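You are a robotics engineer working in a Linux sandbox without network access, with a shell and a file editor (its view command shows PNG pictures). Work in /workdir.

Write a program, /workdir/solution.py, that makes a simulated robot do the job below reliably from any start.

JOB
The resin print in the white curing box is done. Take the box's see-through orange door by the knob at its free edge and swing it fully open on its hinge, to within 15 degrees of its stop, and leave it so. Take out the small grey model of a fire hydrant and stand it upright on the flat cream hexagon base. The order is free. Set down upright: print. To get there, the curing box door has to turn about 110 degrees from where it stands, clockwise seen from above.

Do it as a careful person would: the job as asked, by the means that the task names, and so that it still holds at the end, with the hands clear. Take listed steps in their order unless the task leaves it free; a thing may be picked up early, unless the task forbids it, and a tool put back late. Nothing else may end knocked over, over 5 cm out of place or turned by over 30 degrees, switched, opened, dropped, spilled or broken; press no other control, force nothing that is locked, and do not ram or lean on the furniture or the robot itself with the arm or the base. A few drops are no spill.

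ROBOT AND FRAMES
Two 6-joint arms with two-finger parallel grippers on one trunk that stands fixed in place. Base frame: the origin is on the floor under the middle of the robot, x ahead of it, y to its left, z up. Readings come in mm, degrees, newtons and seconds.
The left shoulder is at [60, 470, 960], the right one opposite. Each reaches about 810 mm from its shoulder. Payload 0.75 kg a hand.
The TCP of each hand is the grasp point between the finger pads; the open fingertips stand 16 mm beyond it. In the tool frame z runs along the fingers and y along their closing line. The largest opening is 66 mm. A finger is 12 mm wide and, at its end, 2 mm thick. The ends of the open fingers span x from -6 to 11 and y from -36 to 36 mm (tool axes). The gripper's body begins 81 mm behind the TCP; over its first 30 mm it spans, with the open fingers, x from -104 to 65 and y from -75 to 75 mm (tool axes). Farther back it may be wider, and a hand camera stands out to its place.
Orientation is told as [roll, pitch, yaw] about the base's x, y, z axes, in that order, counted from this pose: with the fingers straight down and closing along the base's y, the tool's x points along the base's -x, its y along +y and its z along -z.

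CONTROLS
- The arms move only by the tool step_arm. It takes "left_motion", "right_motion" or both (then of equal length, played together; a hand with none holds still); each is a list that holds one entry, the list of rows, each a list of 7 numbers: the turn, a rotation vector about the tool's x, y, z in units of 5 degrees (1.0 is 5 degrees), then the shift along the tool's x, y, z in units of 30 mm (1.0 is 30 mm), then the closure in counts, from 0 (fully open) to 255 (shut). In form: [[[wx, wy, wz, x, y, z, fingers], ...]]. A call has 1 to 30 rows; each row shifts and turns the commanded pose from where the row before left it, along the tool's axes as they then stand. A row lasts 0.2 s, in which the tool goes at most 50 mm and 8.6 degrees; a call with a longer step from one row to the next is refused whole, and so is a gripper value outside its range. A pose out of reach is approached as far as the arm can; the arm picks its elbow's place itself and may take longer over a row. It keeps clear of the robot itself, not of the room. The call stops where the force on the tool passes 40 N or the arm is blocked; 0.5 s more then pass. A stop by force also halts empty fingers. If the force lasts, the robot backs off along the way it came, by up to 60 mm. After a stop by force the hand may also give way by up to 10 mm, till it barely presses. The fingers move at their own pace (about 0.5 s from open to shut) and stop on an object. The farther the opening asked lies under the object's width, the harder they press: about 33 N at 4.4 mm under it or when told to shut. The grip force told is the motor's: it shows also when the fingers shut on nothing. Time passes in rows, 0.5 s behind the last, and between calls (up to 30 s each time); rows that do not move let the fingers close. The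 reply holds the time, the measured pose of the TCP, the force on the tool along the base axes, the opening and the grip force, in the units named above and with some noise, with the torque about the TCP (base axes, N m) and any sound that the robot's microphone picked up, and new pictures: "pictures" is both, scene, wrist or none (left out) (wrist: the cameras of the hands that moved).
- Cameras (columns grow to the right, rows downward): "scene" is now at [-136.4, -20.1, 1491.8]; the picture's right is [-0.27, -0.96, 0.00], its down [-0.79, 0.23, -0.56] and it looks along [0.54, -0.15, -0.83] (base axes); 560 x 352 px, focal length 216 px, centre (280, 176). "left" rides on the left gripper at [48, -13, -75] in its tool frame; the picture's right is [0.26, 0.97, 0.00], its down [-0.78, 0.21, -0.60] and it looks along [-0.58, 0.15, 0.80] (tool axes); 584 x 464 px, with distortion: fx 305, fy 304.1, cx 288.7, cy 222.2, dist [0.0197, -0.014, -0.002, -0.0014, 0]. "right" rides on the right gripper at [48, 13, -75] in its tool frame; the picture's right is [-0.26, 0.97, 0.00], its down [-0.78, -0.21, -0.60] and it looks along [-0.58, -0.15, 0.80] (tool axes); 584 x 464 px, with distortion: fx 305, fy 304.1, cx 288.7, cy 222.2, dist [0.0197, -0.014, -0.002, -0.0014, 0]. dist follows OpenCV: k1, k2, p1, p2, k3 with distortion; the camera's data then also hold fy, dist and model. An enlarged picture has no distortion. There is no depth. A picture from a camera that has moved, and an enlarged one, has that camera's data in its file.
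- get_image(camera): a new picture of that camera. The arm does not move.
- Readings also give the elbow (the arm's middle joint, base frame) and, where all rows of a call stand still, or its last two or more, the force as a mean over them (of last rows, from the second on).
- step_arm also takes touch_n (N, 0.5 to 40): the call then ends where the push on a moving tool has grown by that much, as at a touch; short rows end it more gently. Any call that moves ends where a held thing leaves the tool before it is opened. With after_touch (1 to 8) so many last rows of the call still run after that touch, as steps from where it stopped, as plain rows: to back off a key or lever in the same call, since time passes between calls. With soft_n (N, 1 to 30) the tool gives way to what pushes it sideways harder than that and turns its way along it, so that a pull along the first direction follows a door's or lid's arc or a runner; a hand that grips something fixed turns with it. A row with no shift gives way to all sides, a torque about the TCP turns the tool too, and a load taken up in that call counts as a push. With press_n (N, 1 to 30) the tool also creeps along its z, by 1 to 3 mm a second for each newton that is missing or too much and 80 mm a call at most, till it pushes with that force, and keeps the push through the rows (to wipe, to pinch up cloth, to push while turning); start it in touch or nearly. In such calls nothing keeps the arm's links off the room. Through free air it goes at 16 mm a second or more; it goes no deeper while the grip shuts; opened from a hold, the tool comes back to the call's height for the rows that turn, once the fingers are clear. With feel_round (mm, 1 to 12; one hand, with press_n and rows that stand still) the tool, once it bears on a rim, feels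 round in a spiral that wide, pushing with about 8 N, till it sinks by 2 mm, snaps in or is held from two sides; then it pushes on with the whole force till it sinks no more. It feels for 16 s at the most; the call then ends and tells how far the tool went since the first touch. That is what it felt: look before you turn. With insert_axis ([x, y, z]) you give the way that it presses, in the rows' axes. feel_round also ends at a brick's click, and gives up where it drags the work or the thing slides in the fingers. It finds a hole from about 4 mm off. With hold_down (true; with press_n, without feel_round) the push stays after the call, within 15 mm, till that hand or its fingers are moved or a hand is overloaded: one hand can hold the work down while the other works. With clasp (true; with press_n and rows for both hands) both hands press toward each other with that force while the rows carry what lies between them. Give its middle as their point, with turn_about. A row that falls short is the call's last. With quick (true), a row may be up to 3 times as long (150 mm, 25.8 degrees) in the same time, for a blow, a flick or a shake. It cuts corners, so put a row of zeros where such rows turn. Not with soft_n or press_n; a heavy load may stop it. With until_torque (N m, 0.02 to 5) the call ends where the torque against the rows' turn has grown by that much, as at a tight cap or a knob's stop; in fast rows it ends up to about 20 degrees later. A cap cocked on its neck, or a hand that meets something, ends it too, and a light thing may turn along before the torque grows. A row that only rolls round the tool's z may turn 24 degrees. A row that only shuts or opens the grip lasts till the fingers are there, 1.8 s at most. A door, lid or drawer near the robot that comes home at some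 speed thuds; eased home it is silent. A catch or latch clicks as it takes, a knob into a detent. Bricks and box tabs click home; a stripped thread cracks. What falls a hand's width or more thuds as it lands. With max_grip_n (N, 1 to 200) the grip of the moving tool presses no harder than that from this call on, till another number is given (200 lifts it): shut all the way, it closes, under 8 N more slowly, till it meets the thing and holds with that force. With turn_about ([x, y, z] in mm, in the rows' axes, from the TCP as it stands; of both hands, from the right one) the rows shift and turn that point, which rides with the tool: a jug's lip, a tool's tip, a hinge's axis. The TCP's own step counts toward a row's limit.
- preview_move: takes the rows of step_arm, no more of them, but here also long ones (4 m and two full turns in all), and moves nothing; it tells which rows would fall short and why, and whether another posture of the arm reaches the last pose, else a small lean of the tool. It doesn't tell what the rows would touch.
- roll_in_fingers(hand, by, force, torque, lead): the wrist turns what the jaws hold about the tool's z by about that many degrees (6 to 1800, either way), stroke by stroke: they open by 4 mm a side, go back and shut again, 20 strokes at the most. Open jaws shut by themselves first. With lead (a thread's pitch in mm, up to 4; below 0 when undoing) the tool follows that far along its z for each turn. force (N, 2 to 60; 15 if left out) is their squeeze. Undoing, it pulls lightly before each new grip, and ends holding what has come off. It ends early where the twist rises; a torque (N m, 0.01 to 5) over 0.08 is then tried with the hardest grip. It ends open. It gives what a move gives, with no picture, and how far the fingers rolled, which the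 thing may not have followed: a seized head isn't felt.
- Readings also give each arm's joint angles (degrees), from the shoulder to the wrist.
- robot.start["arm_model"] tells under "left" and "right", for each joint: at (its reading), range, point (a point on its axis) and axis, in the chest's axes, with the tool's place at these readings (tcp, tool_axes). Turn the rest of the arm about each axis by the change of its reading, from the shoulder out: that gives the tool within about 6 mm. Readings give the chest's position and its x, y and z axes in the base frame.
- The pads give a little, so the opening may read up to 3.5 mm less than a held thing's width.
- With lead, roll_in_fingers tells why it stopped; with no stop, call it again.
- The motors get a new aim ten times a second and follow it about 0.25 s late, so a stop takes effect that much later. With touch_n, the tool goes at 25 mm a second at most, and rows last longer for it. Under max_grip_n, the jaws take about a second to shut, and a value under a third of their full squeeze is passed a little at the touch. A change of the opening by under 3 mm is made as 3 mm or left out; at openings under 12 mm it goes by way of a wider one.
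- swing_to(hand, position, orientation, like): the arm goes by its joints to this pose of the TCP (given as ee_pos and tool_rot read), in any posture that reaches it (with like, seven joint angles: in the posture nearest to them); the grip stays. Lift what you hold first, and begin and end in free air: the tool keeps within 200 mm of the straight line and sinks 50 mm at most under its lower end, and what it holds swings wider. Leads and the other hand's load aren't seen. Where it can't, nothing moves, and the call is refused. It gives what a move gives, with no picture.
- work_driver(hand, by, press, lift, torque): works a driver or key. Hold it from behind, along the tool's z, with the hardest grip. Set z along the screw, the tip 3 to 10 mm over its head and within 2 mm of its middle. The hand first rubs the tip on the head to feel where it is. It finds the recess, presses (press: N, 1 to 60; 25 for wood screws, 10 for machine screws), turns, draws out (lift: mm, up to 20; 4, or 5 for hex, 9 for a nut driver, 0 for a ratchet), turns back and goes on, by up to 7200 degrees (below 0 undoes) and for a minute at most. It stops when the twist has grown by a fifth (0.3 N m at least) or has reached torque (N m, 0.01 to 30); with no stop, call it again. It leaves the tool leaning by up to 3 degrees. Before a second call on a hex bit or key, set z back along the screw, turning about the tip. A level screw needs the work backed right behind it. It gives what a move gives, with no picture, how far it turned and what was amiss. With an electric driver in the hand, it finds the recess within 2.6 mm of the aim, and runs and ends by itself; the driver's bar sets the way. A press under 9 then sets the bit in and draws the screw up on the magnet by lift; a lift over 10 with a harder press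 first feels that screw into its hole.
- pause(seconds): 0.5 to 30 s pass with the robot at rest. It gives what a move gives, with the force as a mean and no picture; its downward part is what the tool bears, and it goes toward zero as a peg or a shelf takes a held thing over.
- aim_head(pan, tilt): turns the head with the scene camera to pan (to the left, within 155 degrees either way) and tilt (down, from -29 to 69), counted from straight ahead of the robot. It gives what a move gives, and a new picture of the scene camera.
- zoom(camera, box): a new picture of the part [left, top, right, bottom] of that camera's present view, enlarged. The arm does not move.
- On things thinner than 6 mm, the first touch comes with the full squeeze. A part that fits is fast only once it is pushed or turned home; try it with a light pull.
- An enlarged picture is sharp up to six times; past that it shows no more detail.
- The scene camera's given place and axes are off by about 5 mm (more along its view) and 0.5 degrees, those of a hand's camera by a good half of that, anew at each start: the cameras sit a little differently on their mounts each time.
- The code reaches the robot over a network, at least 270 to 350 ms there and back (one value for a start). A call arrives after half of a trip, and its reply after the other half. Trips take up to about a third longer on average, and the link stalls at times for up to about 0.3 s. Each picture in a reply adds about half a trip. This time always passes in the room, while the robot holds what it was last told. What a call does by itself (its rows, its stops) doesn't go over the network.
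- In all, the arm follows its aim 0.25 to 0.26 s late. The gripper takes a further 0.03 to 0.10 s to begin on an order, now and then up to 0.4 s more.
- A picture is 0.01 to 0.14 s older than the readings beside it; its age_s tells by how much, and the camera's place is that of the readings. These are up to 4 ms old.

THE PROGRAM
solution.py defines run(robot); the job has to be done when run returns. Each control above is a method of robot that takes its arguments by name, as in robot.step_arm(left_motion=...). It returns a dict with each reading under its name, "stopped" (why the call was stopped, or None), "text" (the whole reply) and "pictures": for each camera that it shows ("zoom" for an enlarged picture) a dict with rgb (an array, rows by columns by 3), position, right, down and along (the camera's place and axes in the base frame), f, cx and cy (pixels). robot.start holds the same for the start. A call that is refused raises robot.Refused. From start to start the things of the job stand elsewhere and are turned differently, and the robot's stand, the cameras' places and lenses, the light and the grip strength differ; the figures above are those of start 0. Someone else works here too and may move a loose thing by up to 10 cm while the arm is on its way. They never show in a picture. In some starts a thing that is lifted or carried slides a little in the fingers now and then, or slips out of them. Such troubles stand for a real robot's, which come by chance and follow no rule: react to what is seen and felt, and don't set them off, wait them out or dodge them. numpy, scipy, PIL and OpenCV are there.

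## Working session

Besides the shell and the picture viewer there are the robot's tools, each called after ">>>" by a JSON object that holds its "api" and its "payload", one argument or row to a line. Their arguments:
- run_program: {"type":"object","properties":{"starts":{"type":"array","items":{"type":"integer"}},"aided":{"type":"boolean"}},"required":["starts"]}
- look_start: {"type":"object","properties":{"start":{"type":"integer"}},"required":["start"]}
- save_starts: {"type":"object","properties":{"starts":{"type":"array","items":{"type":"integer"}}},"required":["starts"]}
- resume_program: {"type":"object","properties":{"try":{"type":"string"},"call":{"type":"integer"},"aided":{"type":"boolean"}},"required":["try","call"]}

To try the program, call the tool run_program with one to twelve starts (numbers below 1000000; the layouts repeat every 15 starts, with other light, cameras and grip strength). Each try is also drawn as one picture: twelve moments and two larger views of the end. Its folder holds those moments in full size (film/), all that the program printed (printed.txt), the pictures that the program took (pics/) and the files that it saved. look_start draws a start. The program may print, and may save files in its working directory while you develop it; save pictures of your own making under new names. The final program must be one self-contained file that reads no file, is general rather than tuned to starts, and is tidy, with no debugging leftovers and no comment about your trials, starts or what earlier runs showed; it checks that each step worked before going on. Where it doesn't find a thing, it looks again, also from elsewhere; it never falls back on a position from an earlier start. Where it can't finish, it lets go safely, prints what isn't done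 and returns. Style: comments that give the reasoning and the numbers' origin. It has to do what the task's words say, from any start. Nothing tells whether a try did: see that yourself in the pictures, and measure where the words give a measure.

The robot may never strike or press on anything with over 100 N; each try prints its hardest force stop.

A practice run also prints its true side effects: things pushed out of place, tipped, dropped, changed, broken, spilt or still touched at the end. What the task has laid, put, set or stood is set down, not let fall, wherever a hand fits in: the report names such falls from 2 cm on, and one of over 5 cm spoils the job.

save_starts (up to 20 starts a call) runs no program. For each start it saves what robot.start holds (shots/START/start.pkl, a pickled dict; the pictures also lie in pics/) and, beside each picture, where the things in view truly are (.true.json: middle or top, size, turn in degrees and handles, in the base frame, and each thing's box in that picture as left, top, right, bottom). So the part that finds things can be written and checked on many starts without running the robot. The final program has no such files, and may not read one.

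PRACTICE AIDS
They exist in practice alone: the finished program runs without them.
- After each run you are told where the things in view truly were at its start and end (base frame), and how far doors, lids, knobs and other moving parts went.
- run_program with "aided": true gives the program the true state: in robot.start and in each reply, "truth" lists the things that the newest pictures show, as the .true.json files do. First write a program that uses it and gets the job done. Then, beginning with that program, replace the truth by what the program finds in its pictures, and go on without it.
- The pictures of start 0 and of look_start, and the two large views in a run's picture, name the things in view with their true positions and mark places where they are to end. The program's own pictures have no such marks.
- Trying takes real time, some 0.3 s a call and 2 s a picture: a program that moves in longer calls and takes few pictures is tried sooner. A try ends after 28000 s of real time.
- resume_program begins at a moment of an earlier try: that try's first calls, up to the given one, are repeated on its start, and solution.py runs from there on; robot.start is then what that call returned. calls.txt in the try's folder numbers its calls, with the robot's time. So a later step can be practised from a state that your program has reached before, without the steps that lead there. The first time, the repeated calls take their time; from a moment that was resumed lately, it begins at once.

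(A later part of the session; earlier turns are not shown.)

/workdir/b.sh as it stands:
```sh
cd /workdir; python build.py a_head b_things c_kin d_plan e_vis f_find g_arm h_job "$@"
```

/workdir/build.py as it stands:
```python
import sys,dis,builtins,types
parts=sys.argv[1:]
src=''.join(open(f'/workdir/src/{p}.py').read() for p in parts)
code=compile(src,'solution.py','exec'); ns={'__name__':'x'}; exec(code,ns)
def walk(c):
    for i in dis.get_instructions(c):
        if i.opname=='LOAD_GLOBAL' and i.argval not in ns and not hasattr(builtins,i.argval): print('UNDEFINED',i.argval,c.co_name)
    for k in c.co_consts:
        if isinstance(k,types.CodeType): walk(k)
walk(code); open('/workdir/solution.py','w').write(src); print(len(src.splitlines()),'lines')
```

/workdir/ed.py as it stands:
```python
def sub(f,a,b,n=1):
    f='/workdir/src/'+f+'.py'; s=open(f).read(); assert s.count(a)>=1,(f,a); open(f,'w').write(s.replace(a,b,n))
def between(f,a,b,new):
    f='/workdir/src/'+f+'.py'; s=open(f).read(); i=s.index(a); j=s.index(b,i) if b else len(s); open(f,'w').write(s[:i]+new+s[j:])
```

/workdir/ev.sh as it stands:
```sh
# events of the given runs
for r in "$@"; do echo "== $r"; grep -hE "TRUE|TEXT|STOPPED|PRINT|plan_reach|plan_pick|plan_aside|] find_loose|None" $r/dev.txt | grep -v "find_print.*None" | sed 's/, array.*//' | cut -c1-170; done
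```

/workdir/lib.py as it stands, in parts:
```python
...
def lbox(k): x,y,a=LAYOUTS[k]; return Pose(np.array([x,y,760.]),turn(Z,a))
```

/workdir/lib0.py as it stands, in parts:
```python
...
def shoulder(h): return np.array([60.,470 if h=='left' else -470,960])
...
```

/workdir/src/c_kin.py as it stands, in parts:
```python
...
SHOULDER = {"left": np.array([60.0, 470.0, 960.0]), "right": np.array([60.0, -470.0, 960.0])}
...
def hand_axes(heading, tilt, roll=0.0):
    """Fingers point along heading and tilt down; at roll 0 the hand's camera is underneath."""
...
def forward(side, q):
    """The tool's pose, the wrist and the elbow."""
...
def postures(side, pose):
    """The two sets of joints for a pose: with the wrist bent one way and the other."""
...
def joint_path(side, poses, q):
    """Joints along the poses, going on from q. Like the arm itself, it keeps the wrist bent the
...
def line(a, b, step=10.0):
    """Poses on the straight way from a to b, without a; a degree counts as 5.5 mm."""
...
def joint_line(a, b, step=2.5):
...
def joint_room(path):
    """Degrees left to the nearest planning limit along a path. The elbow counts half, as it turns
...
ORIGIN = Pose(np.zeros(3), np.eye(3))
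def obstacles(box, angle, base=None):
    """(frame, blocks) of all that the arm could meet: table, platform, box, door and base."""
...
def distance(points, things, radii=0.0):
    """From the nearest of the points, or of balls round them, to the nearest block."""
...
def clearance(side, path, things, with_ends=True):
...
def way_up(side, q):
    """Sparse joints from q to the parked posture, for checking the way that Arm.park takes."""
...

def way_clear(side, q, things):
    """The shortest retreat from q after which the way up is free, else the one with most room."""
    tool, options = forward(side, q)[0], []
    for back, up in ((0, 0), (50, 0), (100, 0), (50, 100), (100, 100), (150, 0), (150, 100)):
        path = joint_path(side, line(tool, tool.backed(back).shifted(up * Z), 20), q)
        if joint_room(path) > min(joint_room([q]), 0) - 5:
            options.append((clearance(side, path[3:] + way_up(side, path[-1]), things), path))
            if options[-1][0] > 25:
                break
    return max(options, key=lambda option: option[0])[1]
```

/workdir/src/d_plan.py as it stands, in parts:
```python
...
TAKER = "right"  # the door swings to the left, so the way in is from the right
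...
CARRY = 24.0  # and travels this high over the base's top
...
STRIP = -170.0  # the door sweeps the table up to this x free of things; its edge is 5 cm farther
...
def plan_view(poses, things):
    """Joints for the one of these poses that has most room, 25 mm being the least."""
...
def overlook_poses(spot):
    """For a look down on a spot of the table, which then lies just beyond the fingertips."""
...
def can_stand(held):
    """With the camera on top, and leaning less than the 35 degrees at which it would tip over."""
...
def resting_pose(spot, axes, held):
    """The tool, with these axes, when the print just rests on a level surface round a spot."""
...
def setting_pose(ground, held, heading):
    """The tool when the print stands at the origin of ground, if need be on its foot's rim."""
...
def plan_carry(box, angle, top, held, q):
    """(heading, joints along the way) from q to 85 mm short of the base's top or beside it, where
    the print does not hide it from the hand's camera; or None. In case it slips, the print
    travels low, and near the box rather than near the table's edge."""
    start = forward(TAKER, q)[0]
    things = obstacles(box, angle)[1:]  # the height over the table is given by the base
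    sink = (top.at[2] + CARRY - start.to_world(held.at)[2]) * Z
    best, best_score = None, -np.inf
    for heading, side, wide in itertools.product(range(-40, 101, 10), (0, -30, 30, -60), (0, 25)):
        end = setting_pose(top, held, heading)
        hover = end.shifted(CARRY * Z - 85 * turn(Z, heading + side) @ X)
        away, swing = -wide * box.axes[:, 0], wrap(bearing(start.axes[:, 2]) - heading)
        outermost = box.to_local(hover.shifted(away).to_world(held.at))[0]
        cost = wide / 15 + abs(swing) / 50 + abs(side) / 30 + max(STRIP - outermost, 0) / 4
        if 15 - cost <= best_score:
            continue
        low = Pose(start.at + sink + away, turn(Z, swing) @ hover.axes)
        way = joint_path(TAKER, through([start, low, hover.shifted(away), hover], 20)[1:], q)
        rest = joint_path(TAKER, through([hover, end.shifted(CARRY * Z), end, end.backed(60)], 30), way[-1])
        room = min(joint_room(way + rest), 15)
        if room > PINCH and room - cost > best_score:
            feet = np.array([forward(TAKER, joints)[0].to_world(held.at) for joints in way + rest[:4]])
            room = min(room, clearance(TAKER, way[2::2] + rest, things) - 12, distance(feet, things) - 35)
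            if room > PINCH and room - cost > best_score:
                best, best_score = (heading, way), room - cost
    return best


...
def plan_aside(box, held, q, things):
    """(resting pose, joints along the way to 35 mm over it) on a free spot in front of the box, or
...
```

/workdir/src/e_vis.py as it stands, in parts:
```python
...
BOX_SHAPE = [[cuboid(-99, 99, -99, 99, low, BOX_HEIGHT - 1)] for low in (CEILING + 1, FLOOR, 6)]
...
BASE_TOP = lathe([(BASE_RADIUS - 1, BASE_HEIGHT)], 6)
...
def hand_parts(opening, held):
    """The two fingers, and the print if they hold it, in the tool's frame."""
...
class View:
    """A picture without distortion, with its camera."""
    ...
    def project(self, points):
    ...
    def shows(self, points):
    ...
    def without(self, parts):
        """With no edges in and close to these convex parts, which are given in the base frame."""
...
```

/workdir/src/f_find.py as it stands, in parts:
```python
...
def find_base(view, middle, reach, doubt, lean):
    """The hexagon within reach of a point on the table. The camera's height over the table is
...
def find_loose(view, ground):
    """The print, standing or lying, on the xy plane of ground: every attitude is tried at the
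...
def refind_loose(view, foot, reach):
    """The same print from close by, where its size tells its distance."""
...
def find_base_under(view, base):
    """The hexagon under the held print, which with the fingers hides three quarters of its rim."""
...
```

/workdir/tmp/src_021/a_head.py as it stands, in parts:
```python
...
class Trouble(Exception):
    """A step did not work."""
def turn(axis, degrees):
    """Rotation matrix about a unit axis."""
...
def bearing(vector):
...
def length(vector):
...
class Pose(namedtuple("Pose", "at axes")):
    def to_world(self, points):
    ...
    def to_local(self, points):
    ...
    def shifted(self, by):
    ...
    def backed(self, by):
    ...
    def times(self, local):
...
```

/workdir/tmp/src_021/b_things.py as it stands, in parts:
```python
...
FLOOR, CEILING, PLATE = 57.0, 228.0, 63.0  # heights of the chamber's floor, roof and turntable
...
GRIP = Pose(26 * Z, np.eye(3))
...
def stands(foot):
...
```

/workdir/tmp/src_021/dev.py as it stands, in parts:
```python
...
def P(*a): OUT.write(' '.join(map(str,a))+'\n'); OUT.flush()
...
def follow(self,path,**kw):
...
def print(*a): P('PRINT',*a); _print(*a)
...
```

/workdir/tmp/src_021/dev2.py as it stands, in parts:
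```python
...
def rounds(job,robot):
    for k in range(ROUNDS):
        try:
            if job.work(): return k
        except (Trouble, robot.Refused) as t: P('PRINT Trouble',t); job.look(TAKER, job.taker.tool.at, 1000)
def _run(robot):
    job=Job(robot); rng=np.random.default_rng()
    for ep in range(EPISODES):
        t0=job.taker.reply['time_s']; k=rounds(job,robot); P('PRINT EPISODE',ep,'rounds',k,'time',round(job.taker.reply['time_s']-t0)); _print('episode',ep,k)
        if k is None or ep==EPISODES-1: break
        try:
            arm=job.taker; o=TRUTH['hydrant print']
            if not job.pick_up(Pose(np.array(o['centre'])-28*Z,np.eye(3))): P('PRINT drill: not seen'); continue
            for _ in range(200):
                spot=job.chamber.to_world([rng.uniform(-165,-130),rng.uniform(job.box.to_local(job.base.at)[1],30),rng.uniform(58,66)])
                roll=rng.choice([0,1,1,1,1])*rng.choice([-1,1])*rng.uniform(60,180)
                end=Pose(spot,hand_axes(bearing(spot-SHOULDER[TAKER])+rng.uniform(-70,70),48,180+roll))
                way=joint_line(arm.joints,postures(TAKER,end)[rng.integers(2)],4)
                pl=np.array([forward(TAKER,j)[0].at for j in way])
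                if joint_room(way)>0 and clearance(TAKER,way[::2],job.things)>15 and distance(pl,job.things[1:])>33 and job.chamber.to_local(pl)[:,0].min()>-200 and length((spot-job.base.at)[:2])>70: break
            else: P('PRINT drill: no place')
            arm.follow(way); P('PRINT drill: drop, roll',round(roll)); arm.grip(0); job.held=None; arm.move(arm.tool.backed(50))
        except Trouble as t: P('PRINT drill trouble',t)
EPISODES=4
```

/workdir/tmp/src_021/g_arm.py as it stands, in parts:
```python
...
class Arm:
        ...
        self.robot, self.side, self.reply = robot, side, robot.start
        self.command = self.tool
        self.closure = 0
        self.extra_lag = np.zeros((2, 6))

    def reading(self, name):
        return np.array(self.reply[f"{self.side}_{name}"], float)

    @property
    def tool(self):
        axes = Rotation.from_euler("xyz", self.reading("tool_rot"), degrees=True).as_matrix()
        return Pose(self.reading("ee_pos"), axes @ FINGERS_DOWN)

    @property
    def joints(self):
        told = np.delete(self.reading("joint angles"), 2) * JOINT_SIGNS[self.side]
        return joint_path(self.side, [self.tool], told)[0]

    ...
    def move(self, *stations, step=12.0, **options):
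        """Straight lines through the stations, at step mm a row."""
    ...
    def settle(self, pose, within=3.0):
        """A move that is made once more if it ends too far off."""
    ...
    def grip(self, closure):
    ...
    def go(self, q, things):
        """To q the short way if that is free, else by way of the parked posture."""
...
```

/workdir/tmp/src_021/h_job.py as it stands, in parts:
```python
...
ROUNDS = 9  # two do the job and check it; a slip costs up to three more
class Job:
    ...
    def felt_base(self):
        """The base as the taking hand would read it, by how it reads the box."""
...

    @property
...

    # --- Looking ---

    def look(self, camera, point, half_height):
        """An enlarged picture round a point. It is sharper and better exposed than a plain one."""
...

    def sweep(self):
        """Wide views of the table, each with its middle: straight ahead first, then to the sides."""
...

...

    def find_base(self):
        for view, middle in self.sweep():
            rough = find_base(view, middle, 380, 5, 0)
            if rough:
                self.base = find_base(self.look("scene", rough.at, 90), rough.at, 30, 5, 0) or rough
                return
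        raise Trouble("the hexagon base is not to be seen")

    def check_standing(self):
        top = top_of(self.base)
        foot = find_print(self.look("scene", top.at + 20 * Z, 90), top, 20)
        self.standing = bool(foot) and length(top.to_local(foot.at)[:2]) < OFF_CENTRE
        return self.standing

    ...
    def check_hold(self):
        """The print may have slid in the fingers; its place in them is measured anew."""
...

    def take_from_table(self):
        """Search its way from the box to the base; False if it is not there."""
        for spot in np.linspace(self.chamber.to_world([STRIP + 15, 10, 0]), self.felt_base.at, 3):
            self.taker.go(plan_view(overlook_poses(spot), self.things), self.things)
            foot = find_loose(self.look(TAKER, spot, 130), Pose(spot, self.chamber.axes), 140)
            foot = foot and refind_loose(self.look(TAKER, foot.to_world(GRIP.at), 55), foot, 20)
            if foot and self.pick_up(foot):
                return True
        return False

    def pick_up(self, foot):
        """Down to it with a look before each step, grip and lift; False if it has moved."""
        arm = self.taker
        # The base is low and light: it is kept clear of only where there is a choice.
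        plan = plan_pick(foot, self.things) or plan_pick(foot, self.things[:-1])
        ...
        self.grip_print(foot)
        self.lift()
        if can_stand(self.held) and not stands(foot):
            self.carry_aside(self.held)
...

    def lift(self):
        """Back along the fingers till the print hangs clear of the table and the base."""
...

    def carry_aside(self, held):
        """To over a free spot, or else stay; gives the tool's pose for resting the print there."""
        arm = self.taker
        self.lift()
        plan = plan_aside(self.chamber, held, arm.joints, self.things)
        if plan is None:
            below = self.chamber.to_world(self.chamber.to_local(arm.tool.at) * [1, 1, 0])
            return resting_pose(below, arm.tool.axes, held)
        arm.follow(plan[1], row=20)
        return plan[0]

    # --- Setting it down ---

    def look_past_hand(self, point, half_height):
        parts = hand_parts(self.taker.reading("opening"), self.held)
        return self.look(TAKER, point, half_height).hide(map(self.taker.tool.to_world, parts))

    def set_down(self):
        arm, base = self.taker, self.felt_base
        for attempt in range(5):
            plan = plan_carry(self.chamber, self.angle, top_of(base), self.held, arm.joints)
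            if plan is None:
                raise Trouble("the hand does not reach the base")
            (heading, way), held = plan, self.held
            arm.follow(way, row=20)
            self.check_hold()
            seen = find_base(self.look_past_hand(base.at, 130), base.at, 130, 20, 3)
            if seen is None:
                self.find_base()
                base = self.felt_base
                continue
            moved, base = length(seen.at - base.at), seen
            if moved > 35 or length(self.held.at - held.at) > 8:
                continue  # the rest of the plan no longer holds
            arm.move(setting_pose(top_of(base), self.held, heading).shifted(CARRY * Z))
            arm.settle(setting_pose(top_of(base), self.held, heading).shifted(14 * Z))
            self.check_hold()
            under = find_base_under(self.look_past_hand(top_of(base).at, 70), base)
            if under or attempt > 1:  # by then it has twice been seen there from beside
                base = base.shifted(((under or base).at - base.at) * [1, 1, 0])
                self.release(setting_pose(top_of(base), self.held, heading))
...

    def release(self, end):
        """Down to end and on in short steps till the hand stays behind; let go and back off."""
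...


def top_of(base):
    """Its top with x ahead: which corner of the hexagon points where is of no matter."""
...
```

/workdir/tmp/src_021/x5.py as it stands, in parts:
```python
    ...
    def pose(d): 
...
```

```bash
cd /workdir && cat > /tmp/e.py <<'E'
from ed import *
between('h_job','''    @property
    def felt_base''','''    # --- Looking''','''    def felt(self, pose):
        """What the head has seen, as the taking hand would read it: by how it reads the box."""
        return pose.shifted(self.chamber.to_world(PLATE * Z) - self.box.to_world(PLATE * Z))

    @property
    def things(self):
        return obstacles(self.chamber, self.angle, self.felt(self.base))

''')
sub('h_job','''    def sweep(self):''','''    def look_past_hand(self, point, half_height, *more):
        """The taking hand's picture, with its fingers, their load and more parts left out."""
        parts = map(self.taker.tool.to_world, hand_parts(self.taker.reading("opening"), self.held))
        return self.look(TAKER, point, half_height).without([*parts, *more])

    def sweep(self):''')
between('h_job','''    def find_base(self):''','''    def check_standing''','''    def find_base(self):
        """A sighting in a wide view counts once an enlarged one bears it out."""
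        for view, middle in self.sweep():
            rough = find_base(view, middle, 380, 5, 0)
            base = rough and find_base(self.look("scene", rough.at, 90), rough.at, 30, 5, 0)
            if base:
                self.base = base
                return
        if self.base is None:
            raise Trouble("the hexagon base is not to be seen")

''')
between('h_job','''    def take_from_table''','''    def pick_up''','''    def take_from_table(self):
        """Search its way from the box to the base, then both sides of it; False if it is not there."""
        box, base = self.felt(self.box), self.felt(self.base)
        way = np.linspace(box.to_world([STRIP + 15, 10, 0]), base.at, 3)
        for spot in np.concatenate([way + by * box.axes[:, 0] for by in (0, -50)] + [way[1:] + 90 * box.axes[:, 0]]):
            self.taker.go(plan_view(overlook_poses(spot), self.things), self.things)
            view = self.look_past_hand(spot, 130, self.chamber.to_world(BOX_SHAPE[-1][0]))
            foot = find_loose(view, Pose(spot, self.chamber.axes))
            foot = foot and refind_loose(self.look(TAKER, foot.to_world(GRIP.at), 55), foot, 20)
            if foot and self.pick_up(foot):
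                return True
        return False

''')
sub('h_job','''        self.lift()
        if can_stand(self.held) and not stands(foot):''','''        arm.move(arm.tool.shifted(35 * Z), step=8.0)
        if can_stand(self.held) and not stands(foot):''')
between('h_job','''    def lift(self):''','''    def release''','''    def carry_aside(self, held):
        """To over a free spot, or else stay; gives the tool's pose for resting the print there."""
        arm, box = self.taker, self.felt(self.box)
        missing = box.at[2] + 55 - arm.tool.at[2]  # to hang clear of the table and the base
        if missing > 5:
            arm.move(arm.tool.shifted(missing * Z), step=8.0)
        plan = plan_aside(box, held, arm.joints, self.things)
        if plan is None:
            return resting_pose(np.r_[arm.tool.at[:2], box.at[2]], arm.tool.axes, held)
        arm.follow(plan[1], row=20)
        return plan[0]

    # --- Setting it down ---

    def approach_base(self, base):
        """Carry the print to beside the base; (the base as the hand sees it there, heading)."""
        arm = self.taker
        for _ in range(3):
            plan = plan_carry(self.chamber, self.angle, top_of(base), self.held, arm.joints)
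            if plan is None:
                raise Trouble("the hand does not reach the base")
            (heading, way), held = plan, self.held
            arm.follow(way, row=20)
            self.check_hold()
            view = self.look_past_hand(base.at, 130)
            seen = find_base(view, base.at, 130, 20, 3)
            if seen is None:
                arm.move(arm.tool.shifted(50 * Z))  # for a wider view
                view = self.look_past_hand(base.at, 170)
                seen = find_base(view, base.at, 150, 20, 3)
                if seen is None:
                    raise Trouble("the hand does not see the base")
            # The rest of the plan holds if little has changed; four corners tell the distance.
            same = length(seen.at - base.at) < 40 and length(self.held.at - held.at) < 8
            base = seen
            if same and view.shows(base.to_world(BASE_TOP)).sum() >= 4:
                break
        return base, heading

    def set_down(self):
        arm, base = self.taker, self.felt(self.base)
        for _ in range(2):  # unseen under the print, it has by then been seen twice from beside
            base, heading = self.approach_base(base)
            arm.move(setting_pose(top_of(base), self.held, heading).shifted(CARRY * Z))
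            arm.settle(setting_pose(top_of(base), self.held, heading).shifted(14 * Z))
            self.check_hold()
            under = find_base_under(self.look_past_hand(top_of(base).at, 70), base)
            if under:
                base = base.shifted((under.at - base.at) * [1, 1, 0])
                break
        self.release(setting_pose(top_of(base), self.held, heading))

''')
sub('d_plan','from q to 85 mm short','from q to 70 mm short')
sub('d_plan','CARRY * Z - 85 * turn','CARRY * Z - 70 * turn')
between('c_kin','def way_clear',None,'''def way_clear(side, q, things):
    """The shortest retreat from q after which the way up is free, else the one with most room:
    back along the fingers, or at last level towards the shoulder."""
    tool, options = forward(side, q)[0], []
    ends = [tool.backed(back).shifted(up * Z) for back, up in (
        (0, 0), (50, 0), (100, 0), (50, 100), (100, 100), (150, 0), (150, 100))]
    for end in ends + [tool.shifted(turn(Z, q[0]) @ [-120, 0, 0])]:
        path = joint_path(side, line(tool, end, 20), q)
        if joint_room(path) > min(joint_room([q]), 0) - 5:
            options.append((clearance(side, path[3:] + way_up(side, path[-1]), things), path))
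            if options[-1][0] > 25:
                break
    return max(options[::-1], key=lambda option: option[0])[1]
''')
between('dev2','''            for _ in range(200):''','''        except Trouble as t: P('PRINT drill trouble''','''            for _ in range(400):
                box=job.felt(job.box); spot=box.to_world([rng.uniform(-160,-135),rng.uniform(job.box.to_local(job.base.at)[1],30),rng.uniform(50,58)])
                roll=rng.choice([0,1,1,1,1])*rng.choice([-1,1])*rng.uniform(60,130)
                end=Pose(spot,hand_axes(bearing(spot-SHOULDER[TAKER])+rng.uniform(-70,70),52,180+roll))
                way=joint_line(arm.joints,postures(TAKER,end)[rng.integers(2)],4)
                pl=np.array([forward(TAKER,j)[0].at for j in way])
                if joint_room(way)>0 and clearance(TAKER,way[::2],job.things)>12 and distance(pl,job.things[1:])>33 and box.to_local(pl)[:,0].min()>-200 and pl[:,2].min()>box.at[2]+42 and length((spot-job.base.at)[:2])>70: break
            else: P('PRINT drill: no place'); continue
            arm.follow(way); P('PRINT drill: drop, roll',round(roll)); arm.grip(0); job.held=None; arm.move(arm.tool.backed(50))
''')
sub('dev2','for k in range(ROUNDS):','for k in range(6):')
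E
PYTHONPATH=. python /tmp/e.py && grep -n "felt_base\|self.lift" src/*.py; sh b.sh dev; cat > t17.py <<'E'
from lib import *
HEX={0:(618,-214),1:(725,-289),2:(512,-172),4:(669,-267),6:(506,-349),7:(702,-229),10:(624,-184),11:(602,-325)}
mount=Pose(np.array([48,13,-75.]),np.array([[-0.26,0.97,0],[-0.78,-0.21,-0.6],[-0.58,-0.15,0.8]]).T)
lens=View(np.zeros((464,584,3),np.uint8),ORIGIN,303,np.array([288,222.]))
for k in HEX:
    box=lbox(k); base=Pose(np.array([*HEX[k],760.]),np.eye(3)); things=obstacles(box,106,base)
    way=np.linspace(box.to_world([STRIP+15,10,0]),base.at,3)
    spots=np.concatenate([way + by * box.axes[:, 0] for by in (0, -50)] + [way[1:] + 90 * box.axes[:, 0]])
    xs=np.arange(60,-221,-20); ys=np.arange(100,-421,-20)
    G=np.array([[box.to_world([x,y,20]) for y in ys] for x in xs]); first=np.full(G.shape[:2],'.'); rooms=[]
    for n,spot in reversed(list(enumerate(spots))):
        q=plan_view(overlook_poses(spot),things); tool=forward('right',q)[0]; lens.camera=tool.times(mount)
        rooms.insert(0,(round(joint_room([q])),round(clearance('right',[q]+way_up('right',q),things))))
        v=lens.without([*map(tool.to_world,hand_parts(66,None)),box.to_world(BOX_SHAPE[-1][0])])
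        px=v.project(G); ok=(px>25).all(-1)&(px<v.size-25).all(-1); m=cv2.erode(v.valid,np.ones((21,21)))
        ok&=m[np.clip(px[...,1].astype(int),0,463),np.clip(px[...,0].astype(int),0,583)]>0
        first[ok]=str(n)
    print(k,box.to_local(base.at),rooms)
    if k in(1,2,6,10):
      for x,row in zip(xs,first): print(f'{x:5d}',''.join('#' if abs(x)<=115 and abs(y)<=115 else c for y,c in zip(ys,row)))
E
python t17.py
```

```text
1519 lines
0 [-133.6 -238.3    0. ] [(32, 61), (32, 44), (30, 45), (32, 106), (32, 86), (32, 84), (23, 22), (22, 83)]
1 [-111.7 -316.8    0. ] [(32, 68), (16, 42), (18, 45), (32, 114), (32, 68), (25, 75), (18, 44), (9, 47)]
   60 ###########..552222222222..
   40 ###########.6455222222222..
   20 ###########.14655522222227.
    0 ###########.11465552222227.
  -20 ###########.111665522222277
  -40 ###########.011177522222227
  -60 ###########.011177222222227
  -80 ###########.001112222222227
 -100 ###########.001111222222227
 -120 ..........61111111122222227
 -140 000000031111111111112222222
 -160 000000001111111211112252222
 -180 000000001111112221111552222
 -200 000000000111112221111155222
 -220 3300000000111222241111.5222
2 [ -58. -172.    0.] [(30, 81), (32, 50), (32, 110), (25, 85), (32, 85), (32, 65), (28, 21), (17, 84)]
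   60 ###########.7222222........
   40 ###########.22222..........
   20 ###########.222277.........
    0 ###########.2227777..66....
  -20 ###########111126667.6.....
  -40 ###########11111111556.....
  -60 ###########1001111125555.72
  -80 ###########1001111122222722
 -100 ###########000222112222222.
 -120 ...........000222222222222.
 -140 0000000111113322222222222..
 -160 0000000011113352222222222..
 -180 000000001111155522222222...
 -200 22000000111115555222222....
 -220 32000000011111555.22222....
4 [-135.1 -361.3    0. ] [(32, 54), (32, 43), (26, 99), (32, 99), (32, 88), (32, 126), (19, 55), (18, 101)]
6 [ -64. -249.    0.] [(32, 68), (33, 58), (34, 61), (27, 85), (32, 85), (29, 78), (32, 54), (32, 140)]
   60 ###########.22222777.......
   40 ###########.22222227.......
   20 ###########.222222227......
    0 ###########.2222222222.....
  -20 ###########.122222222227...
  -40 ###########.1111222222222..
  -60 ###########.111111112222227
  -80 ###########.001111111222222
 -100 ###########1001111111552222
 -120 ...........0002221111555222
 -140 000000031111002222211755525
 -160 000000001111112222244777555
 -180 000000001111112222244777.55
 -200 3300000011111122222.77.....
 -220 3300000011111122222.7......
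7 [-135.1 -258.1    0. ] [(16, 83), (27, 40), (19, 49), (32, 115), (32, 85), (26, 85), (13, 35), (9, 93)]
10 [-158.4 -271.5    0. ] [(16, 41), (31, 61), (27, 82), (32, 101), (32, 107), (32, 122), (17, 48), (19, 57)]
   60 ###########.22222222.......
   40 ###########.222222226......
   20 ###########.2222222227.....
    0 ###########.2222222227.....
  -20 ###########.12222222277....
  -40 ###########.112222222277...
  -60 ###########.1152222222777..
  -80 ###########.11152222222777.
 -100 ###########.111122222227777
 -120 ...........0111112222227777
 -140 000000000000001112222222777
 -160 300000000000000111222222777
 -180 300000011100000111122222277
 -200 3000000111110021111222222..
 -220 30000001111120221111552222.
11 [ -18. -275.    0.] [(32, 71), (32, 71), (32, 63), (32, 86), (32, 88), (32, 88), (17, 43), (25, 51)]
```

```bash
cd /workdir && cat > /tmp/e.py <<'E'
from ed import *
sub('h_job','''Search its way from the box to the base, then both sides of it; False if it is not there.''','''Search its way from the box to the base, then the table's edge; False if it is not there.''')
sub('h_job','''np.concatenate([way + by * box.axes[:, 0] for by in (0, -50)] + [way[1:] + 90 * box.axes[:, 0]]):''','''[*way, *(way - 50 * box.axes[:, 0])]:''')
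sub('dev2','EPISODES=4','EPISODES=3')
E
PYTHONPATH=. python /tmp/e.py && sh b.sh dev dev2
```

```text
1545 lines
```

>>> {"api": "run_program", "payload": {
  "starts": [7,2,1,11],
  "aided": true
}}

```text
start 7: the program ran to its end; ended at 767 s after 315 calls; force stops 1, the hardest at 40 N; side effects: none; picture: runs/022_start7/film.png
truly, at the start (base frame, mm): curing box door middle [544.0, -27.0, 906.0], turned to 0.0 degrees (shut 0.0, open 110.0); bare hexagon base middle [702.0, -229.0, 767.0], turned -72.0 degrees; curing box middle [615.0, 49.0, 877.0], turned 45.0 degrees; start key middle [587.0, -64.0, 793.0], slid to -0.0 (shut 0.0, open 2.0)
truly, at the end (base frame, mm): curing box door middle [380.0, -3.0, 906.0], turned to 106.8 degrees (shut 0.0, open 110.0); hydrant print middle [706.0, -231.0, 802.0], turned -90.0 degrees; bare hexagon base middle [702.0, -228.0, 767.0], turned -72.0 degrees
truly, parts that move: curing box door turns from 0 (shut) to 110 (open) degrees: 0 at the start, 0 to 106.8 on the way, 106.8 at the end; start key slides from 0 (shut) to 2 (open) mm: -0 at the start, -0 to -0 on the way, -0 at the end; shaker switch turns from -9 (shut) to 9 (open) degrees: -9 at the start, -9 to -9 on the way, -9 at the end; shaker cup slides from 0 (shut) to 4 (open) mm: -0 at the start, -0 to -0 on the way, -0 at the end; turntable switch turns from -9 (shut) to 9 (open) degrees: -9 at the start, -9 to -9 on the way, -9 at the end; curing plate turns from 0 (shut) to 360 (open) degrees: 0 at the start, -0.8 to 1.2 on the way, 1.2 at the end; turntable platter turns from 0 (shut) to 360 (open) degrees: -0 at the start, -0 to -0 on the way, -0 at the end
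The print is not where it stood; backing out to look again.
episode 0 2
episode 1 1
The print is not where it stood; backing out to look again.
The print is not where it stood; backing out to look again.
episode 2 1

start 2: the program ran to its end; ended at 479 s after 228 calls; force stops 0; side effects: none; picture: runs/022_start2/film.png
truly, at the start (base frame, mm): curing box door middle [465.0, -4.0, 906.0], turned to 0.0 degrees (shut 0.0, open 110.0); bare hexagon base middle [512.0, -172.0, 767.0], turned -169.0 degrees; start key middle [470.0, -60.0, 793.0], slid to -0.0 (shut 0.0, open 2.0); curing box middle [570.0, 0.0, 877.0], turned 0.0 degrees; rough round base middle [660.0, -195.0, 764.0], turned 0.0 degrees
truly, at the end (base frame, mm): curing box door middle [367.0, 129.0, 906.0], turned to 106.0 degrees (shut 0.0, open 110.0); hydrant print middle [513.0, -170.0, 802.0], turned -4.0 degrees; bare hexagon base middle [512.0, -172.0, 767.0], turned -170.0 degrees
truly, parts that move: curing box door turns from 0 (shut) to 110 (open) degrees: 0 at the start, 0 to 106 on the way, 106 at the end; start key slides from 0 (shut) to 2 (open) mm: -0 at the start, -0 to -0 on the way, -0 at the end; shaker cup slides from 0 (shut) to 4 (open) mm: -0 at the start, -0 to -0 on the way, -0 at the end; turntable switch turns from -9 (shut) to 9 (open) degrees: -9 at the start, -9 to -9 on the way, -9 at the end; curing plate turns from 0 (shut) to 360 (open) degrees: 0 at the start, 0 to 0.6 on the way, 0.6 at the end
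episode 0 1
episode 1 1
episode 2 1

start 1: the program ran to its end; ended at 658 s after 247 calls; force stops 0; side effects: none; picture: runs/022_start1/film.png
truly, at the start (base frame, mm): curing box door middle [509.0, -63.0, 906.0], turned to 0.0 degrees (shut 0.0, open 110.0); bare hexagon base middle [725.0, -289.0, 767.0], turned -119.0 degrees; curing box middle [580.0, 14.0, 877.0], turned 45.0 degrees
truly, at the end (base frame, mm): curing box door middle [344.0, -38.0, 906.0], turned to 107.4 degrees (shut 0.0, open 110.0); hydrant print middle [727.0, -292.0, 802.0], turned -140.0 degrees; bare hexagon base middle [725.0, -289.0, 767.0], turned -119.0 degrees
truly, parts that move: curing box door turns from 0 (shut) to 110 (open) degrees: 0 at the start, 0 to 107.4 on the way, 107.4 at the end; start key slides from 0 (shut) to 2 (open) mm: -0 at the start, -0 to -0 on the way, -0 at the end; shaker switch turns from -9 (shut) to 9 (open) degrees: -9 at the start, -9 to -9 on the way, -9 at the end; shaker cup slides from 0 (shut) to 4 (open) mm: -0 at the start, -0 to -0 on the way, -0 at the end; turntable switch turns from -9 (shut) to 9 (open) degrees: -9 at the start, -9 to -9 on the way, -9 at the end; curing plate turns from 0 (shut) to 360 (open) degrees: 0.1 at the start, 0 to 1.8 on the way, 1.8 at the end
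episode 0 1
episode 1 1
episode 2 1

start 11: the program ran to its end; ended at 1019 s after 373 calls; force stops 0; side effects: fresh hydrant tipped; fresh hydrant on the floor; picture: runs/022_start11/film.png
truly, at the start (base frame, mm): curing box door middle [515.0, -54.0, 906.0], turned to 0.0 degrees (shut 0.0, open 110.0); bare hexagon base middle [602.0, -325.0, 767.0], turned -162.0 degrees; start key middle [520.0, -110.0, 793.0], slid to -0.0 (shut 0.0, open 2.0); curing box middle [620.0, -50.0, 877.0], turned 0.0 degrees; rough round base middle [710.0, -245.0, 764.0], turned 0.0 degrees
truly, at the end (base frame, mm): curing box door middle [416.0, 75.0, 906.0], turned to 102.6 degrees (shut 0.0, open 110.0); bare hexagon base middle [602.0, -325.0, 767.0], turned -162.0 degrees; rough round base middle [710.0, -245.0, 764.0], turned 0.0 degrees; unpainted plaque middle [715.0, -320.0, 762.0], turned -84.0 degrees; curing box middle [619.0, -49.0, 877.0], turned -1.0 degrees; curing plate middle [619.0, -49.0, 821.0], turned to 0.4 degrees (shut 0.0, open 360.0); pot lid middle [704.0, -523.0, 791.0], turned -90.0 degrees; shaker cup middle [780.0, -435.0, 841.0], slid to -0.0 (shut 0.0, open 4.0); red paint pot middle [704.0, -523.0, 776.0], turned -90.0 degrees; paint shaker middle [780.0, -435.0, 795.0], turned 0.0 degrees; bell print middle [785.0, -165.0, 782.0], turned 20.0 degrees; pot lid middle [702.0, -579.0, 791.0], turned -90.0 degrees; black paint pot middle [702.0, -579.0, 776.0], turned -90.0 degrees; mixing cup middle [785.0, -545.0, 785.0], turned 150.0 degrees; pot lid middle [700.0, -635.0, 791.0], turned -90.0 degrees
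truly, parts that move: curing box door turns from 0 (shut) to 110 (open) degrees: 0 at the start, 0 to 102.6 on the way, 102.6 at the end; start key slides from 0 (shut) to 2 (open) mm: -0 at the start, -0 to -0 on the way, -0 at the end; shaker switch turns from -9 (shut) to 9 (open) degrees: -9 at the start, -9 to -9 on the way, -9 at the end; shaker cup slides from 0 (shut) to 4 (open) mm: -0 at the start, -0 to -0 on the way, -0 at the end; turntable switch turns from -9 (shut) to 9 (open) degrees: -9 at the start, -9 to -9 on the way, -9 at the end; curing plate turns from 0 (shut) to 360 (open) degrees: 0.4 at the start, 0.4 to 0.5 on the way, 0.4 at the end; turntable platter turns from 0 (shut) to 360 (open) degrees: -0 at the start, -0 to -0 on the way, -0 at the end
The print is not where it stood; backing out to look again.
episode 0 1
episode 1 1
episode 2 None
```

```bash
cd /workdir; for r in runs/022_start11 runs/022_start7; do echo == $r; grep -hE "TRUE hydr|TEXT|STOPPED|PRINT|plan_reach|plan_pick|plan_aside|plan_carry|] find_loose|find_base_under|None" $r/dev.txt | grep -v "find_print.*None" | sed 's/, array.*//' | cut -c1-150 | head -85; done
```

```text
== runs/022_start11
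   TRUE hydrant prin [569.0, -46.0, 851.0] [-50.    2.1  91. ] tilt 0 yaw 0.0
plan_reach [-3.7  0.  29.3] head 0 tilt 42 camtop True q [ 60.  41.  80. -59.  47. -81.] 1.7
   TRUE hydrant prin [638.0, -57.0, 851.0] [19.1 -7.7 91. ] tilt 0 yaw 0.0
PRINT The print is not where it stood; backing out to look again.
plan_reach [-4.2  6.4 28.7] head -6 tilt 33 camtop True q [ 62.  43.  80. -70.  55. -67.] 3.9
   TRUE hydrant prin [637.0, -61.0, 852.0] [ 18.2 -11.7  92. ] tilt 0 yaw 0.0
   TRUE hydrant prin [638.0, -61.0, 856.0] [ 19.2 -11.7  96. ] tilt 0 yaw 0.0
   TRUE hydrant prin [474.0, -64.0, 867.0] [-144.7  -17.5  107. ] tilt 1 yaw 1.0
plan_carry -10 0.7
   TRUE hydrant prin [543.0, -345.0, 831.0] [ -70.8 -297.3   71. ] tilt 6 yaw -5.0
   TRUE hydrant prin [601.0, -325.0, 831.0] [ -13.2 -276.3   71. ] tilt 7 yaw -5.0
   TRUE hydrant prin [602.0, -324.0, 820.0] [ -12.2 -275.3   60. ] tilt 7 yaw -5.0
[29] find_base_under [0.25, 0.16, 0.15] [ 594.9 -323.7  764.1] moved [1.6 0.3 4.5] [-0.  -0.   0.3]
   TRUE hydrant prin [603.0, -324.0, 816.0] [ -11.2 -275.2   56. ] tilt 7 yaw -5.0
   TRUE hydrant prin [604.0, -324.0, 805.0] [ -10.2 -275.2   45. ] tilt 7 yaw -5.0
   TRUE hydrant prin [605.0, -323.0, 804.0] [  -9.2 -274.2   44. ] tilt 6 yaw -5.0
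   TRUE hydrant prin [604.0, -323.0, 802.0] [ -10.2 -274.2   42. ] tilt 0 yaw -5.0
PRINT EPISODE 0 rounds 1 time 191
plan_pick [ 598.3 -323.   805.7] head 0 tilt 45 camtop True foot towards -180 stands True q [ 24.  19. 116. -83.  17. -80.] 0.1
   TRUE hydrant prin [604.0, -332.0, 803.0] [ -10.1 -283.2   43. ] tilt 0 yaw -3.0
   TRUE hydrant prin [600.0, -333.0, 830.0] [ -14.  -284.3   70. ] tilt 6 yaw -3.0
   TRUE hydrant prin [482.0, -313.0, 807.0] [-132.4 -266.4   47. ] tilt 8 yaw 9.0
PRINT drill: drop, roll 0
   TRUE hydrant prin [464.0, -307.0, 788.0] [-150.5 -260.7   28. ] tilt 0 yaw -19.0
[47] find_loose [0.38, 0.36, 0.35] None
[48] find_loose [0.36, 0.31, 0.25] None
[49] find_loose [0.43, 0.42, 0.4] None
[50] find_loose [0.32, 0.31, 0.31] None
[51] find_loose [0.38, 0.37, 0.34] None
[52] find_loose [0.75, 0.75, 0.75] [ 458.7 -301.1  758.5] moved [-84.9  15.2   2.4] [-0.1 -1.5 -0. ] centre [ 458.4 -302.2  786.4] axis [-0.7 -4.1 99.
plan_pick [ 453.  -303.4  790.3] head 13 tilt 45 camtop True foot towards 83 stands True q [  32.    4.  146. -134.   19.  -30.] 0.1
   TRUE hydrant prin [468.0, -315.0, 789.0] [-146.3 -268.6   29. ] tilt 1 yaw -16.0
   TRUE hydrant prin [467.0, -317.0, 823.0] [-147.3 -270.6   63. ] tilt 1 yaw -16.0
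plan_carry -10 0.2
   TRUE hydrant prin [533.0, -305.0, 824.0] [ -81.5 -257.5   64. ] tilt 3 yaw -39.0
   TRUE hydrant prin [596.0, -325.0, 825.0] [ -18.2 -276.4   65. ] tilt 1 yaw -39.0
   TRUE hydrant prin [598.0, -323.0, 817.0] [ -16.2 -274.3   57. ] tilt 0 yaw -38.0
[63] find_base_under [0.34, 0.18, 0.18] [ 595.2 -322.7  760.5] moved [2.9 0.2 1.4] [0.  0.2 0. ]
   TRUE hydrant prin [602.0, -322.0, 815.0] [ -12.2 -273.3   55. ] tilt 0 yaw -39.0
   TRUE hydrant prin [603.0, -323.0, 803.0] [ -11.2 -274.2   43. ] tilt 0 yaw -39.0
   TRUE hydrant prin [604.0, -323.0, 803.0] [ -10.2 -274.2   43. ] tilt 1 yaw -39.0
   TRUE hydrant prin [604.0, -323.0, 802.0] [ -10.2 -274.2   42. ] tilt 0 yaw -39.0
PRINT EPISODE 1 rounds 1 time 137
plan_pick [ 598.3 -323.   805.7] head 0 tilt 45 camtop True foot towards -180 stands True q [ 24.  19. 116. -83.  17. -80.] 0.2
   TRUE hydrant prin [607.0, -329.0, 803.0] [  -7.1 -280.2   43. ] tilt 3 yaw -38.0
   TRUE hydrant prin [606.0, -331.0, 838.0] [  -8.1 -282.2   78. ] tilt 3 yaw -38.0
   TRUE hydrant prin [477.0, -260.0, 808.0] [-138.3 -213.4   48. ] tilt 5 yaw -73.0
PRINT drill: drop, roll 0
   TRUE hydrant prin [348.0, -232.0, 557.0] [-267.8 -187.7 -203. ] tilt 15 yaw 7.0
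   TRUE hydrant prin [-653.0, -365.0, 18.0] [-1266.3  -338.2  -742. ] tilt 95 yaw 145.0
   TEXT heard: thud, thud
[81] find_loose [0.39, 0.39, 0.38] None
[82] find_loose [0.35, 0.32, 0.28] None
[83] find_loose [0.43, 0.42, 0.42] None
[84] find_loose [0.35, 0.34, 0.33] None
[85] find_loose [0.32, 0.31, 0.24] None
[86] find_loose [0.35, 0.34, 0.34] None
PRINT Trouble the print is not to be seen
[95] find_loose [0.37, 0.37, 0.36] None
[96] find_loose [0.33, 0.33, 0.3] None
[97] find_loose [0.43, 0.42, 0.42] None
[98] find_loose [0.37, 0.35, 0.34] None
[99] find_loose [0.27, 0.27, 0.25] None
[100] find_loose [0.45, 0.43, 0.43] None
PRINT Trouble the print is not to be seen
[109] find_loose [0.4, 0.36, 0.36] None
[110] find_loose [0.35, 0.25, 0.25] None
[111] find_loose [0.45, 0.4, 0.39] [ 689.  -323.9  798.4] moved [95.1 -6.3 42.8] [-102.    26.   115.6] centre [ 665.5 -308.9  801.6] axis [-83.7  53.
[112] refind_loose [0.41, 0.39, 0.39] None
[113] find_loose [0.32, 0.31, 0.29] None
[114] find_loose [0.27, 0.27, 0.26] None
[115] find_loose [0.44, 0.43, 0.42] None
PRINT Trouble the print is not to be seen
[124] find_loose [0.38, 0.36, 0.36] None
[125] find_loose [0.37, 0.37, 0.34] None
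[126] find_loose [0.43, 0.39, 0.37] None
[127] find_loose [0.35, 0.34, 0.33] None
[128] find_loose [0.28, 0.28, 0.26] None
[129] find_loose [0.43, 0.37, 0.36] None
PRINT Trouble the print is not to be seen
[138] find_loose [0.4, 0.34, 0.33] None
[139] find_loose [0.38, 0.37, 0.33] None
[140] find_loose [0.46, 0.43, 0.39] [ 687.9 -322.8  800.1] moved [93.3 -5.4 44.5] [-101.3   25.   116.9] centre [ 664.3 -308.2  803.8] axis [-84.2  52
[141] refind_loose [0.43, 0.43, 0.43] None
[142] find_loose [0.36, 0.36, 0.35] None
== runs/022_start7
   TRUE hydrant prin [578.0, 15.0, 851.0] [-50.2   2.1  91. ] tilt 0 yaw 45.0
plan_reach [-3.5 -0.2 29.5] head 3 tilt 45 camtop True q [ 43.  35.  90.  21.  10. 146.] 1.8
   TRUE hydrant prin [624.0, 65.0, 851.0] [17.7  4.9 91. ] tilt 0 yaw 46.0
PRINT The print is not where it stood; backing out to look again.
plan_reach [-8.   0.  30.1] head 0 tilt 27 camtop True q [ 41.  36. 101. 161.  20.   7.] 2.5
   TRUE hydrant prin [627.0, 62.0, 852.0] [17.7  0.7 92. ] tilt 4 yaw 47.0
   TRUE hydrant prin [627.0, 61.0, 852.0] [17.  0. 92.] tilt 3 yaw 47.0
   TRUE hydrant prin [628.0, 61.0, 855.0] [17.7 -0.7 95. ] tilt 4 yaw 47.0
   STOPPED step_arm stopped in row 2 (right hand): the force on the tool passed its limit at 40 N (the readings are from after the stop); the commande
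PRINT Trouble the right arm stopped in row 2 (right hand): the force on the tool passed its limit at 40 N (the readings are from after the stop); the 
   TRUE hydrant prin [575.0, -3.0, 852.0] [-65.1  -8.5  92. ] tilt 5 yaw 46.0
   TRUE hydrant prin [525.0, -60.0, 852.0] [-140.7  -13.4   92. ] tilt 5 yaw 45.0
plan_aside [504.8 -68.9 791.8] head 57 tilt 41 camtop True foot towards -123 q [37. 38. 94. 88. 15. 84.] 0.4
   TRUE hydrant prin [526.0, -74.0, 817.0] [-149.9  -24.    57. ] tilt 14 yaw 49.0
   TRUE hydrant prin [527.0, -78.0, 792.0] [-152.   -27.6   32. ] tilt 14 yaw 49.0
   TRUE hydrant prin [529.0, -76.0, 792.0] [-149.2  -27.6   32. ] tilt 13 yaw 49.0
   TRUE hydrant prin [527.0, -78.0, 788.0] [-152.   -27.6   28. ] tilt 0 yaw 53.0
[35] find_loose [0.83, 0.83, 0.82] [521.9 -74.8 753.5] moved [ 42.8 -28.3   2.7] [ 2.1  1.4 -3. ] centre [519.7 -73.5 781.4] axis [-7.9  4.9 99.6]
plan_pick [513.9 -77.3 787.7] head 26 tilt 45 camtop True foot towards -40 stands True q [ 48.  27. 107. -78.  16. -86.] 0.1
   TRUE hydrant prin [529.0, -78.0, 827.0] [-150.6  -29.    67. ] tilt 1 yaw 51.0
plan_carry 10 0.3
   TRUE hydrant prin [636.0, -175.0, 815.0] [-143.5 -173.2   55. ] tilt 7 yaw 28.0
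plan_carry 10 0.1
   TRUE hydrant prin [637.0, -195.0, 837.0] [-157.  -188.1   77. ] tilt 4 yaw 28.0
   TRUE hydrant prin [704.0, -221.0, 838.0] [-128.  -253.9   78. ] tilt 1 yaw 28.0
   TRUE hydrant prin [705.0, -223.0, 827.0] [-128.7 -256.    67. ] tilt 1 yaw 28.0
[48] find_base_under [0.27, 0.21, 0.15] [ 702.2 -228.6  774.7] moved [-3.1 -7.8  0.9] [-0.9  0.7 -0.1]
   TRUE hydrant prin [702.0, -230.0, 825.0] [-135.8 -258.8   65. ] tilt 2 yaw 28.0
   TRUE hydrant prin [702.0, -234.0, 810.0] [-138.6 -261.6   50. ] tilt 1 yaw 28.0
   TRUE hydrant prin [702.0, -233.0, 807.0] [-137.9 -260.9   47. ] tilt 1 yaw 27.0
   TRUE hydrant prin [701.0, -232.0, 803.0] [-137.9 -259.5   43. ] tilt 1 yaw 28.0
   TRUE hydrant prin [702.0, -232.0, 803.0] [-137.2 -260.2   43. ] tilt 2 yaw 27.0
   TRUE hydrant prin [703.0, -231.0, 802.0] [-135.8 -260.2   42. ] tilt 0 yaw 27.0
PRINT EPISODE 0 rounds 2 time 311
plan_pick [ 697.4 -232.   805.7] head 10 tilt 45 camtop True foot towards -180 stands True q [  25.   36.   86.  -36.   17. -135.] 0.1
   TRUE hydrant prin [703.0, -235.0, 803.0] [-138.6 -263.    43. ] tilt 0 yaw 28.0
   TRUE hydrant prin [703.0, -235.0, 803.0] [-138.6 -263.    43. ] tilt 1 yaw 28.0
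   TRUE hydrant prin [702.0, -235.0, 839.0] [-139.3 -262.3   79. ] tilt 1 yaw 29.0
   TRUE hydrant prin [655.0, -197.0, 808.0] [-145.7 -202.2   48. ] tilt 57 yaw -20.0
   TRUE hydrant prin [609.0, -152.0, 799.0] [-146.4 -137.9   39. ] tilt 81 yaw -99.0
   TRUE hydrant prin [590.0, -123.0, 808.0] [-139.3 -103.9   48. ] tilt 70 yaw 150.0
PRINT drill: drop, roll -107
   TRUE hydrant prin [541.0, -109.0, 778.0] [-164.   -59.4   18. ] tilt 95 yaw -35.0
[66] find_loose [0.29, 0.29, 0.29] None
[67] find_loose [0.69, 0.68, 0.68] [556.6 -87.7 782.3] moved [-23.4  46.3  31.1] [  77.5   93.7 -120.5] centre [ 544.4 -112.9  782.7] axis [-43.4 -90.
plan_pick [ 543.  -116.2  788.4] head 65 tilt 45 camtop False foot towards 65 stands False q [ 23.  30. 101.  68.  30. -97.] 0.3
   TRUE hydrant prin [541.0, -108.0, 780.0] [-163.3  -58.7   20. ] tilt 93 yaw -35.0
   TRUE hydrant prin [542.0, -107.0, 817.0] [-161.9  -58.7   57. ] tilt 94 yaw -36.0
plan_aside [ 534.8 -106.6  781.8] head 53 tilt 43 camtop True foot towards 76 q [33. 39. 93. 82. 15. 88.] 0.4
   TRUE hydrant prin [545.0, -108.0, 818.0] [-160.5  -61.5   58. ] tilt 77 yaw -74.0
   TRUE hydrant prin [547.0, -111.0, 818.0] [-161.2  -65.1   58. ] tilt 39 yaw -124.0
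   TRUE hydrant prin [547.0, -115.0, 816.0] [-164.   -67.9   56. ] tilt 7 yaw -175.0
plan_carry 40 0.3
   TRUE hydrant prin [625.0, -211.0, 819.0] [-176.8 -190.9   59. ] tilt 5 yaw 174.0
   TRUE hydrant prin [702.0, -215.0, 834.0] [-125.2 -248.2   74. ] tilt 2 yaw 175.0
   TRUE hydrant prin [705.0, -216.0, 830.0] [-123.7 -251.    70. ] tilt 3 yaw 174.0
   TRUE hydrant prin [703.0, -217.0, 827.0] [-125.9 -250.3   67. ] tilt 2 yaw 174.0
[78] find_base_under [0.27, 0.18, 0.15] [ 698.5 -222.6  762. ] moved [  1.5 -15.3  -2.7] [-0.2  0.3 -0.9]
   TRUE hydrant prin [704.0, -234.0, 819.0] [-137.2 -263.    59. ] tilt 2 yaw 173.0
   TRUE hydrant prin [703.0, -235.0, 810.0] [-138.6 -263.    50. ] tilt 2 yaw 173.0
   TRUE hydrant prin [703.0, -236.0, 805.0] [-139.3 -263.8   45. ] tilt 2 yaw 173.0
   TRUE hydrant prin [706.0, -236.0, 802.0] [-137.2 -265.9   42. ] tilt 0 yaw 173.0
PRINT EPISODE 1 rounds 1 time 145
plan_pick [ 700.4 -237.   805.7] head 10 tilt 45 camtop True foot towards -180 stands True q [  24.   36.   85.  -35.   18. -136.] 0.1
   TRUE hydrant prin [707.0, -233.0, 803.0] [-134.4 -264.5   43. ] tilt 0 yaw 171.0
   TRUE hydrant prin [707.0, -232.0, 834.0] [-133.6 -263.8   74. ] tilt 0 yaw 172.0
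   TRUE hydrant prin [609.0, -156.0, 793.0] [-149.2 -140.7   33. ] tilt 40 yaw 93.0
   TRUE hydrant prin [587.0, -147.0, 792.0] [-158.4 -118.8   32. ] tilt 47 yaw 76.0
PRINT drill: drop, roll 77
   TRUE hydrant prin [575.0, -158.0, 776.0] [-174.7 -118.1   16. ] tilt 91 yaw 118.0
plan_reach [-7.7 -9.4 29.2] head 24 tilt 21 camtop True q [ 37.  40.  94. 112.  37.  39.] 2.8
[96] find_chamber [0.22, 0.21, 0.19] None
PRINT The print is not where it stood; backing out to look again.
plan_reach [-7.7 -9.4 29.2] head 24 tilt 21 camtop True q [ 37.  40.  94. 112.  36.  39.] 3.0
PRINT The print is not where it stood; backing out to look again.
[104] find_loose [0.35, 0.35, 0.32] None
[105] find_loose [0.75, 0.75, 0.74] [ 607.6 -143.1  789.3] moved [27.5 -9.7 37.1] [-96.7 -69.  116.5] centre [ 584.3 -158.5  789.7] axis [-83.4 -55.1 
plan_pick [ 581.  -161.5  796.9] head 43 tilt 45 camtop False foot towards 33 stands False q [ 24.  26. 106.  72.  14. -85.] 0.3
   TRUE hydrant prin [574.0, -155.0, 777.0] [-173.2 -115.3   17. ] tilt 89 yaw 114.0
   TRUE hydrant prin [575.0, -155.0, 813.0] [-172.5 -116.    53. ] tilt 90 yaw 116.0
plan_aside [ 566.7 -141.3  783.4] head 48 tilt 44 camtop True foot towards -33 q [28. 40. 91. 73. 15. 80.] 0.5
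   TRUE hydrant prin [578.0, -152.0, 818.0] [-168.3 -116.    58. ] tilt 63 yaw -2.0
   TRUE hydrant prin [581.0, -153.0, 815.0] [-166.9 -118.8   55. ] tilt 20 yaw -60.0
   TRUE hydrant prin [583.0, -153.0, 814.0] [-165.5 -120.2   54. ] tilt 6 yaw -83.0
plan_carry 40 0.2
```

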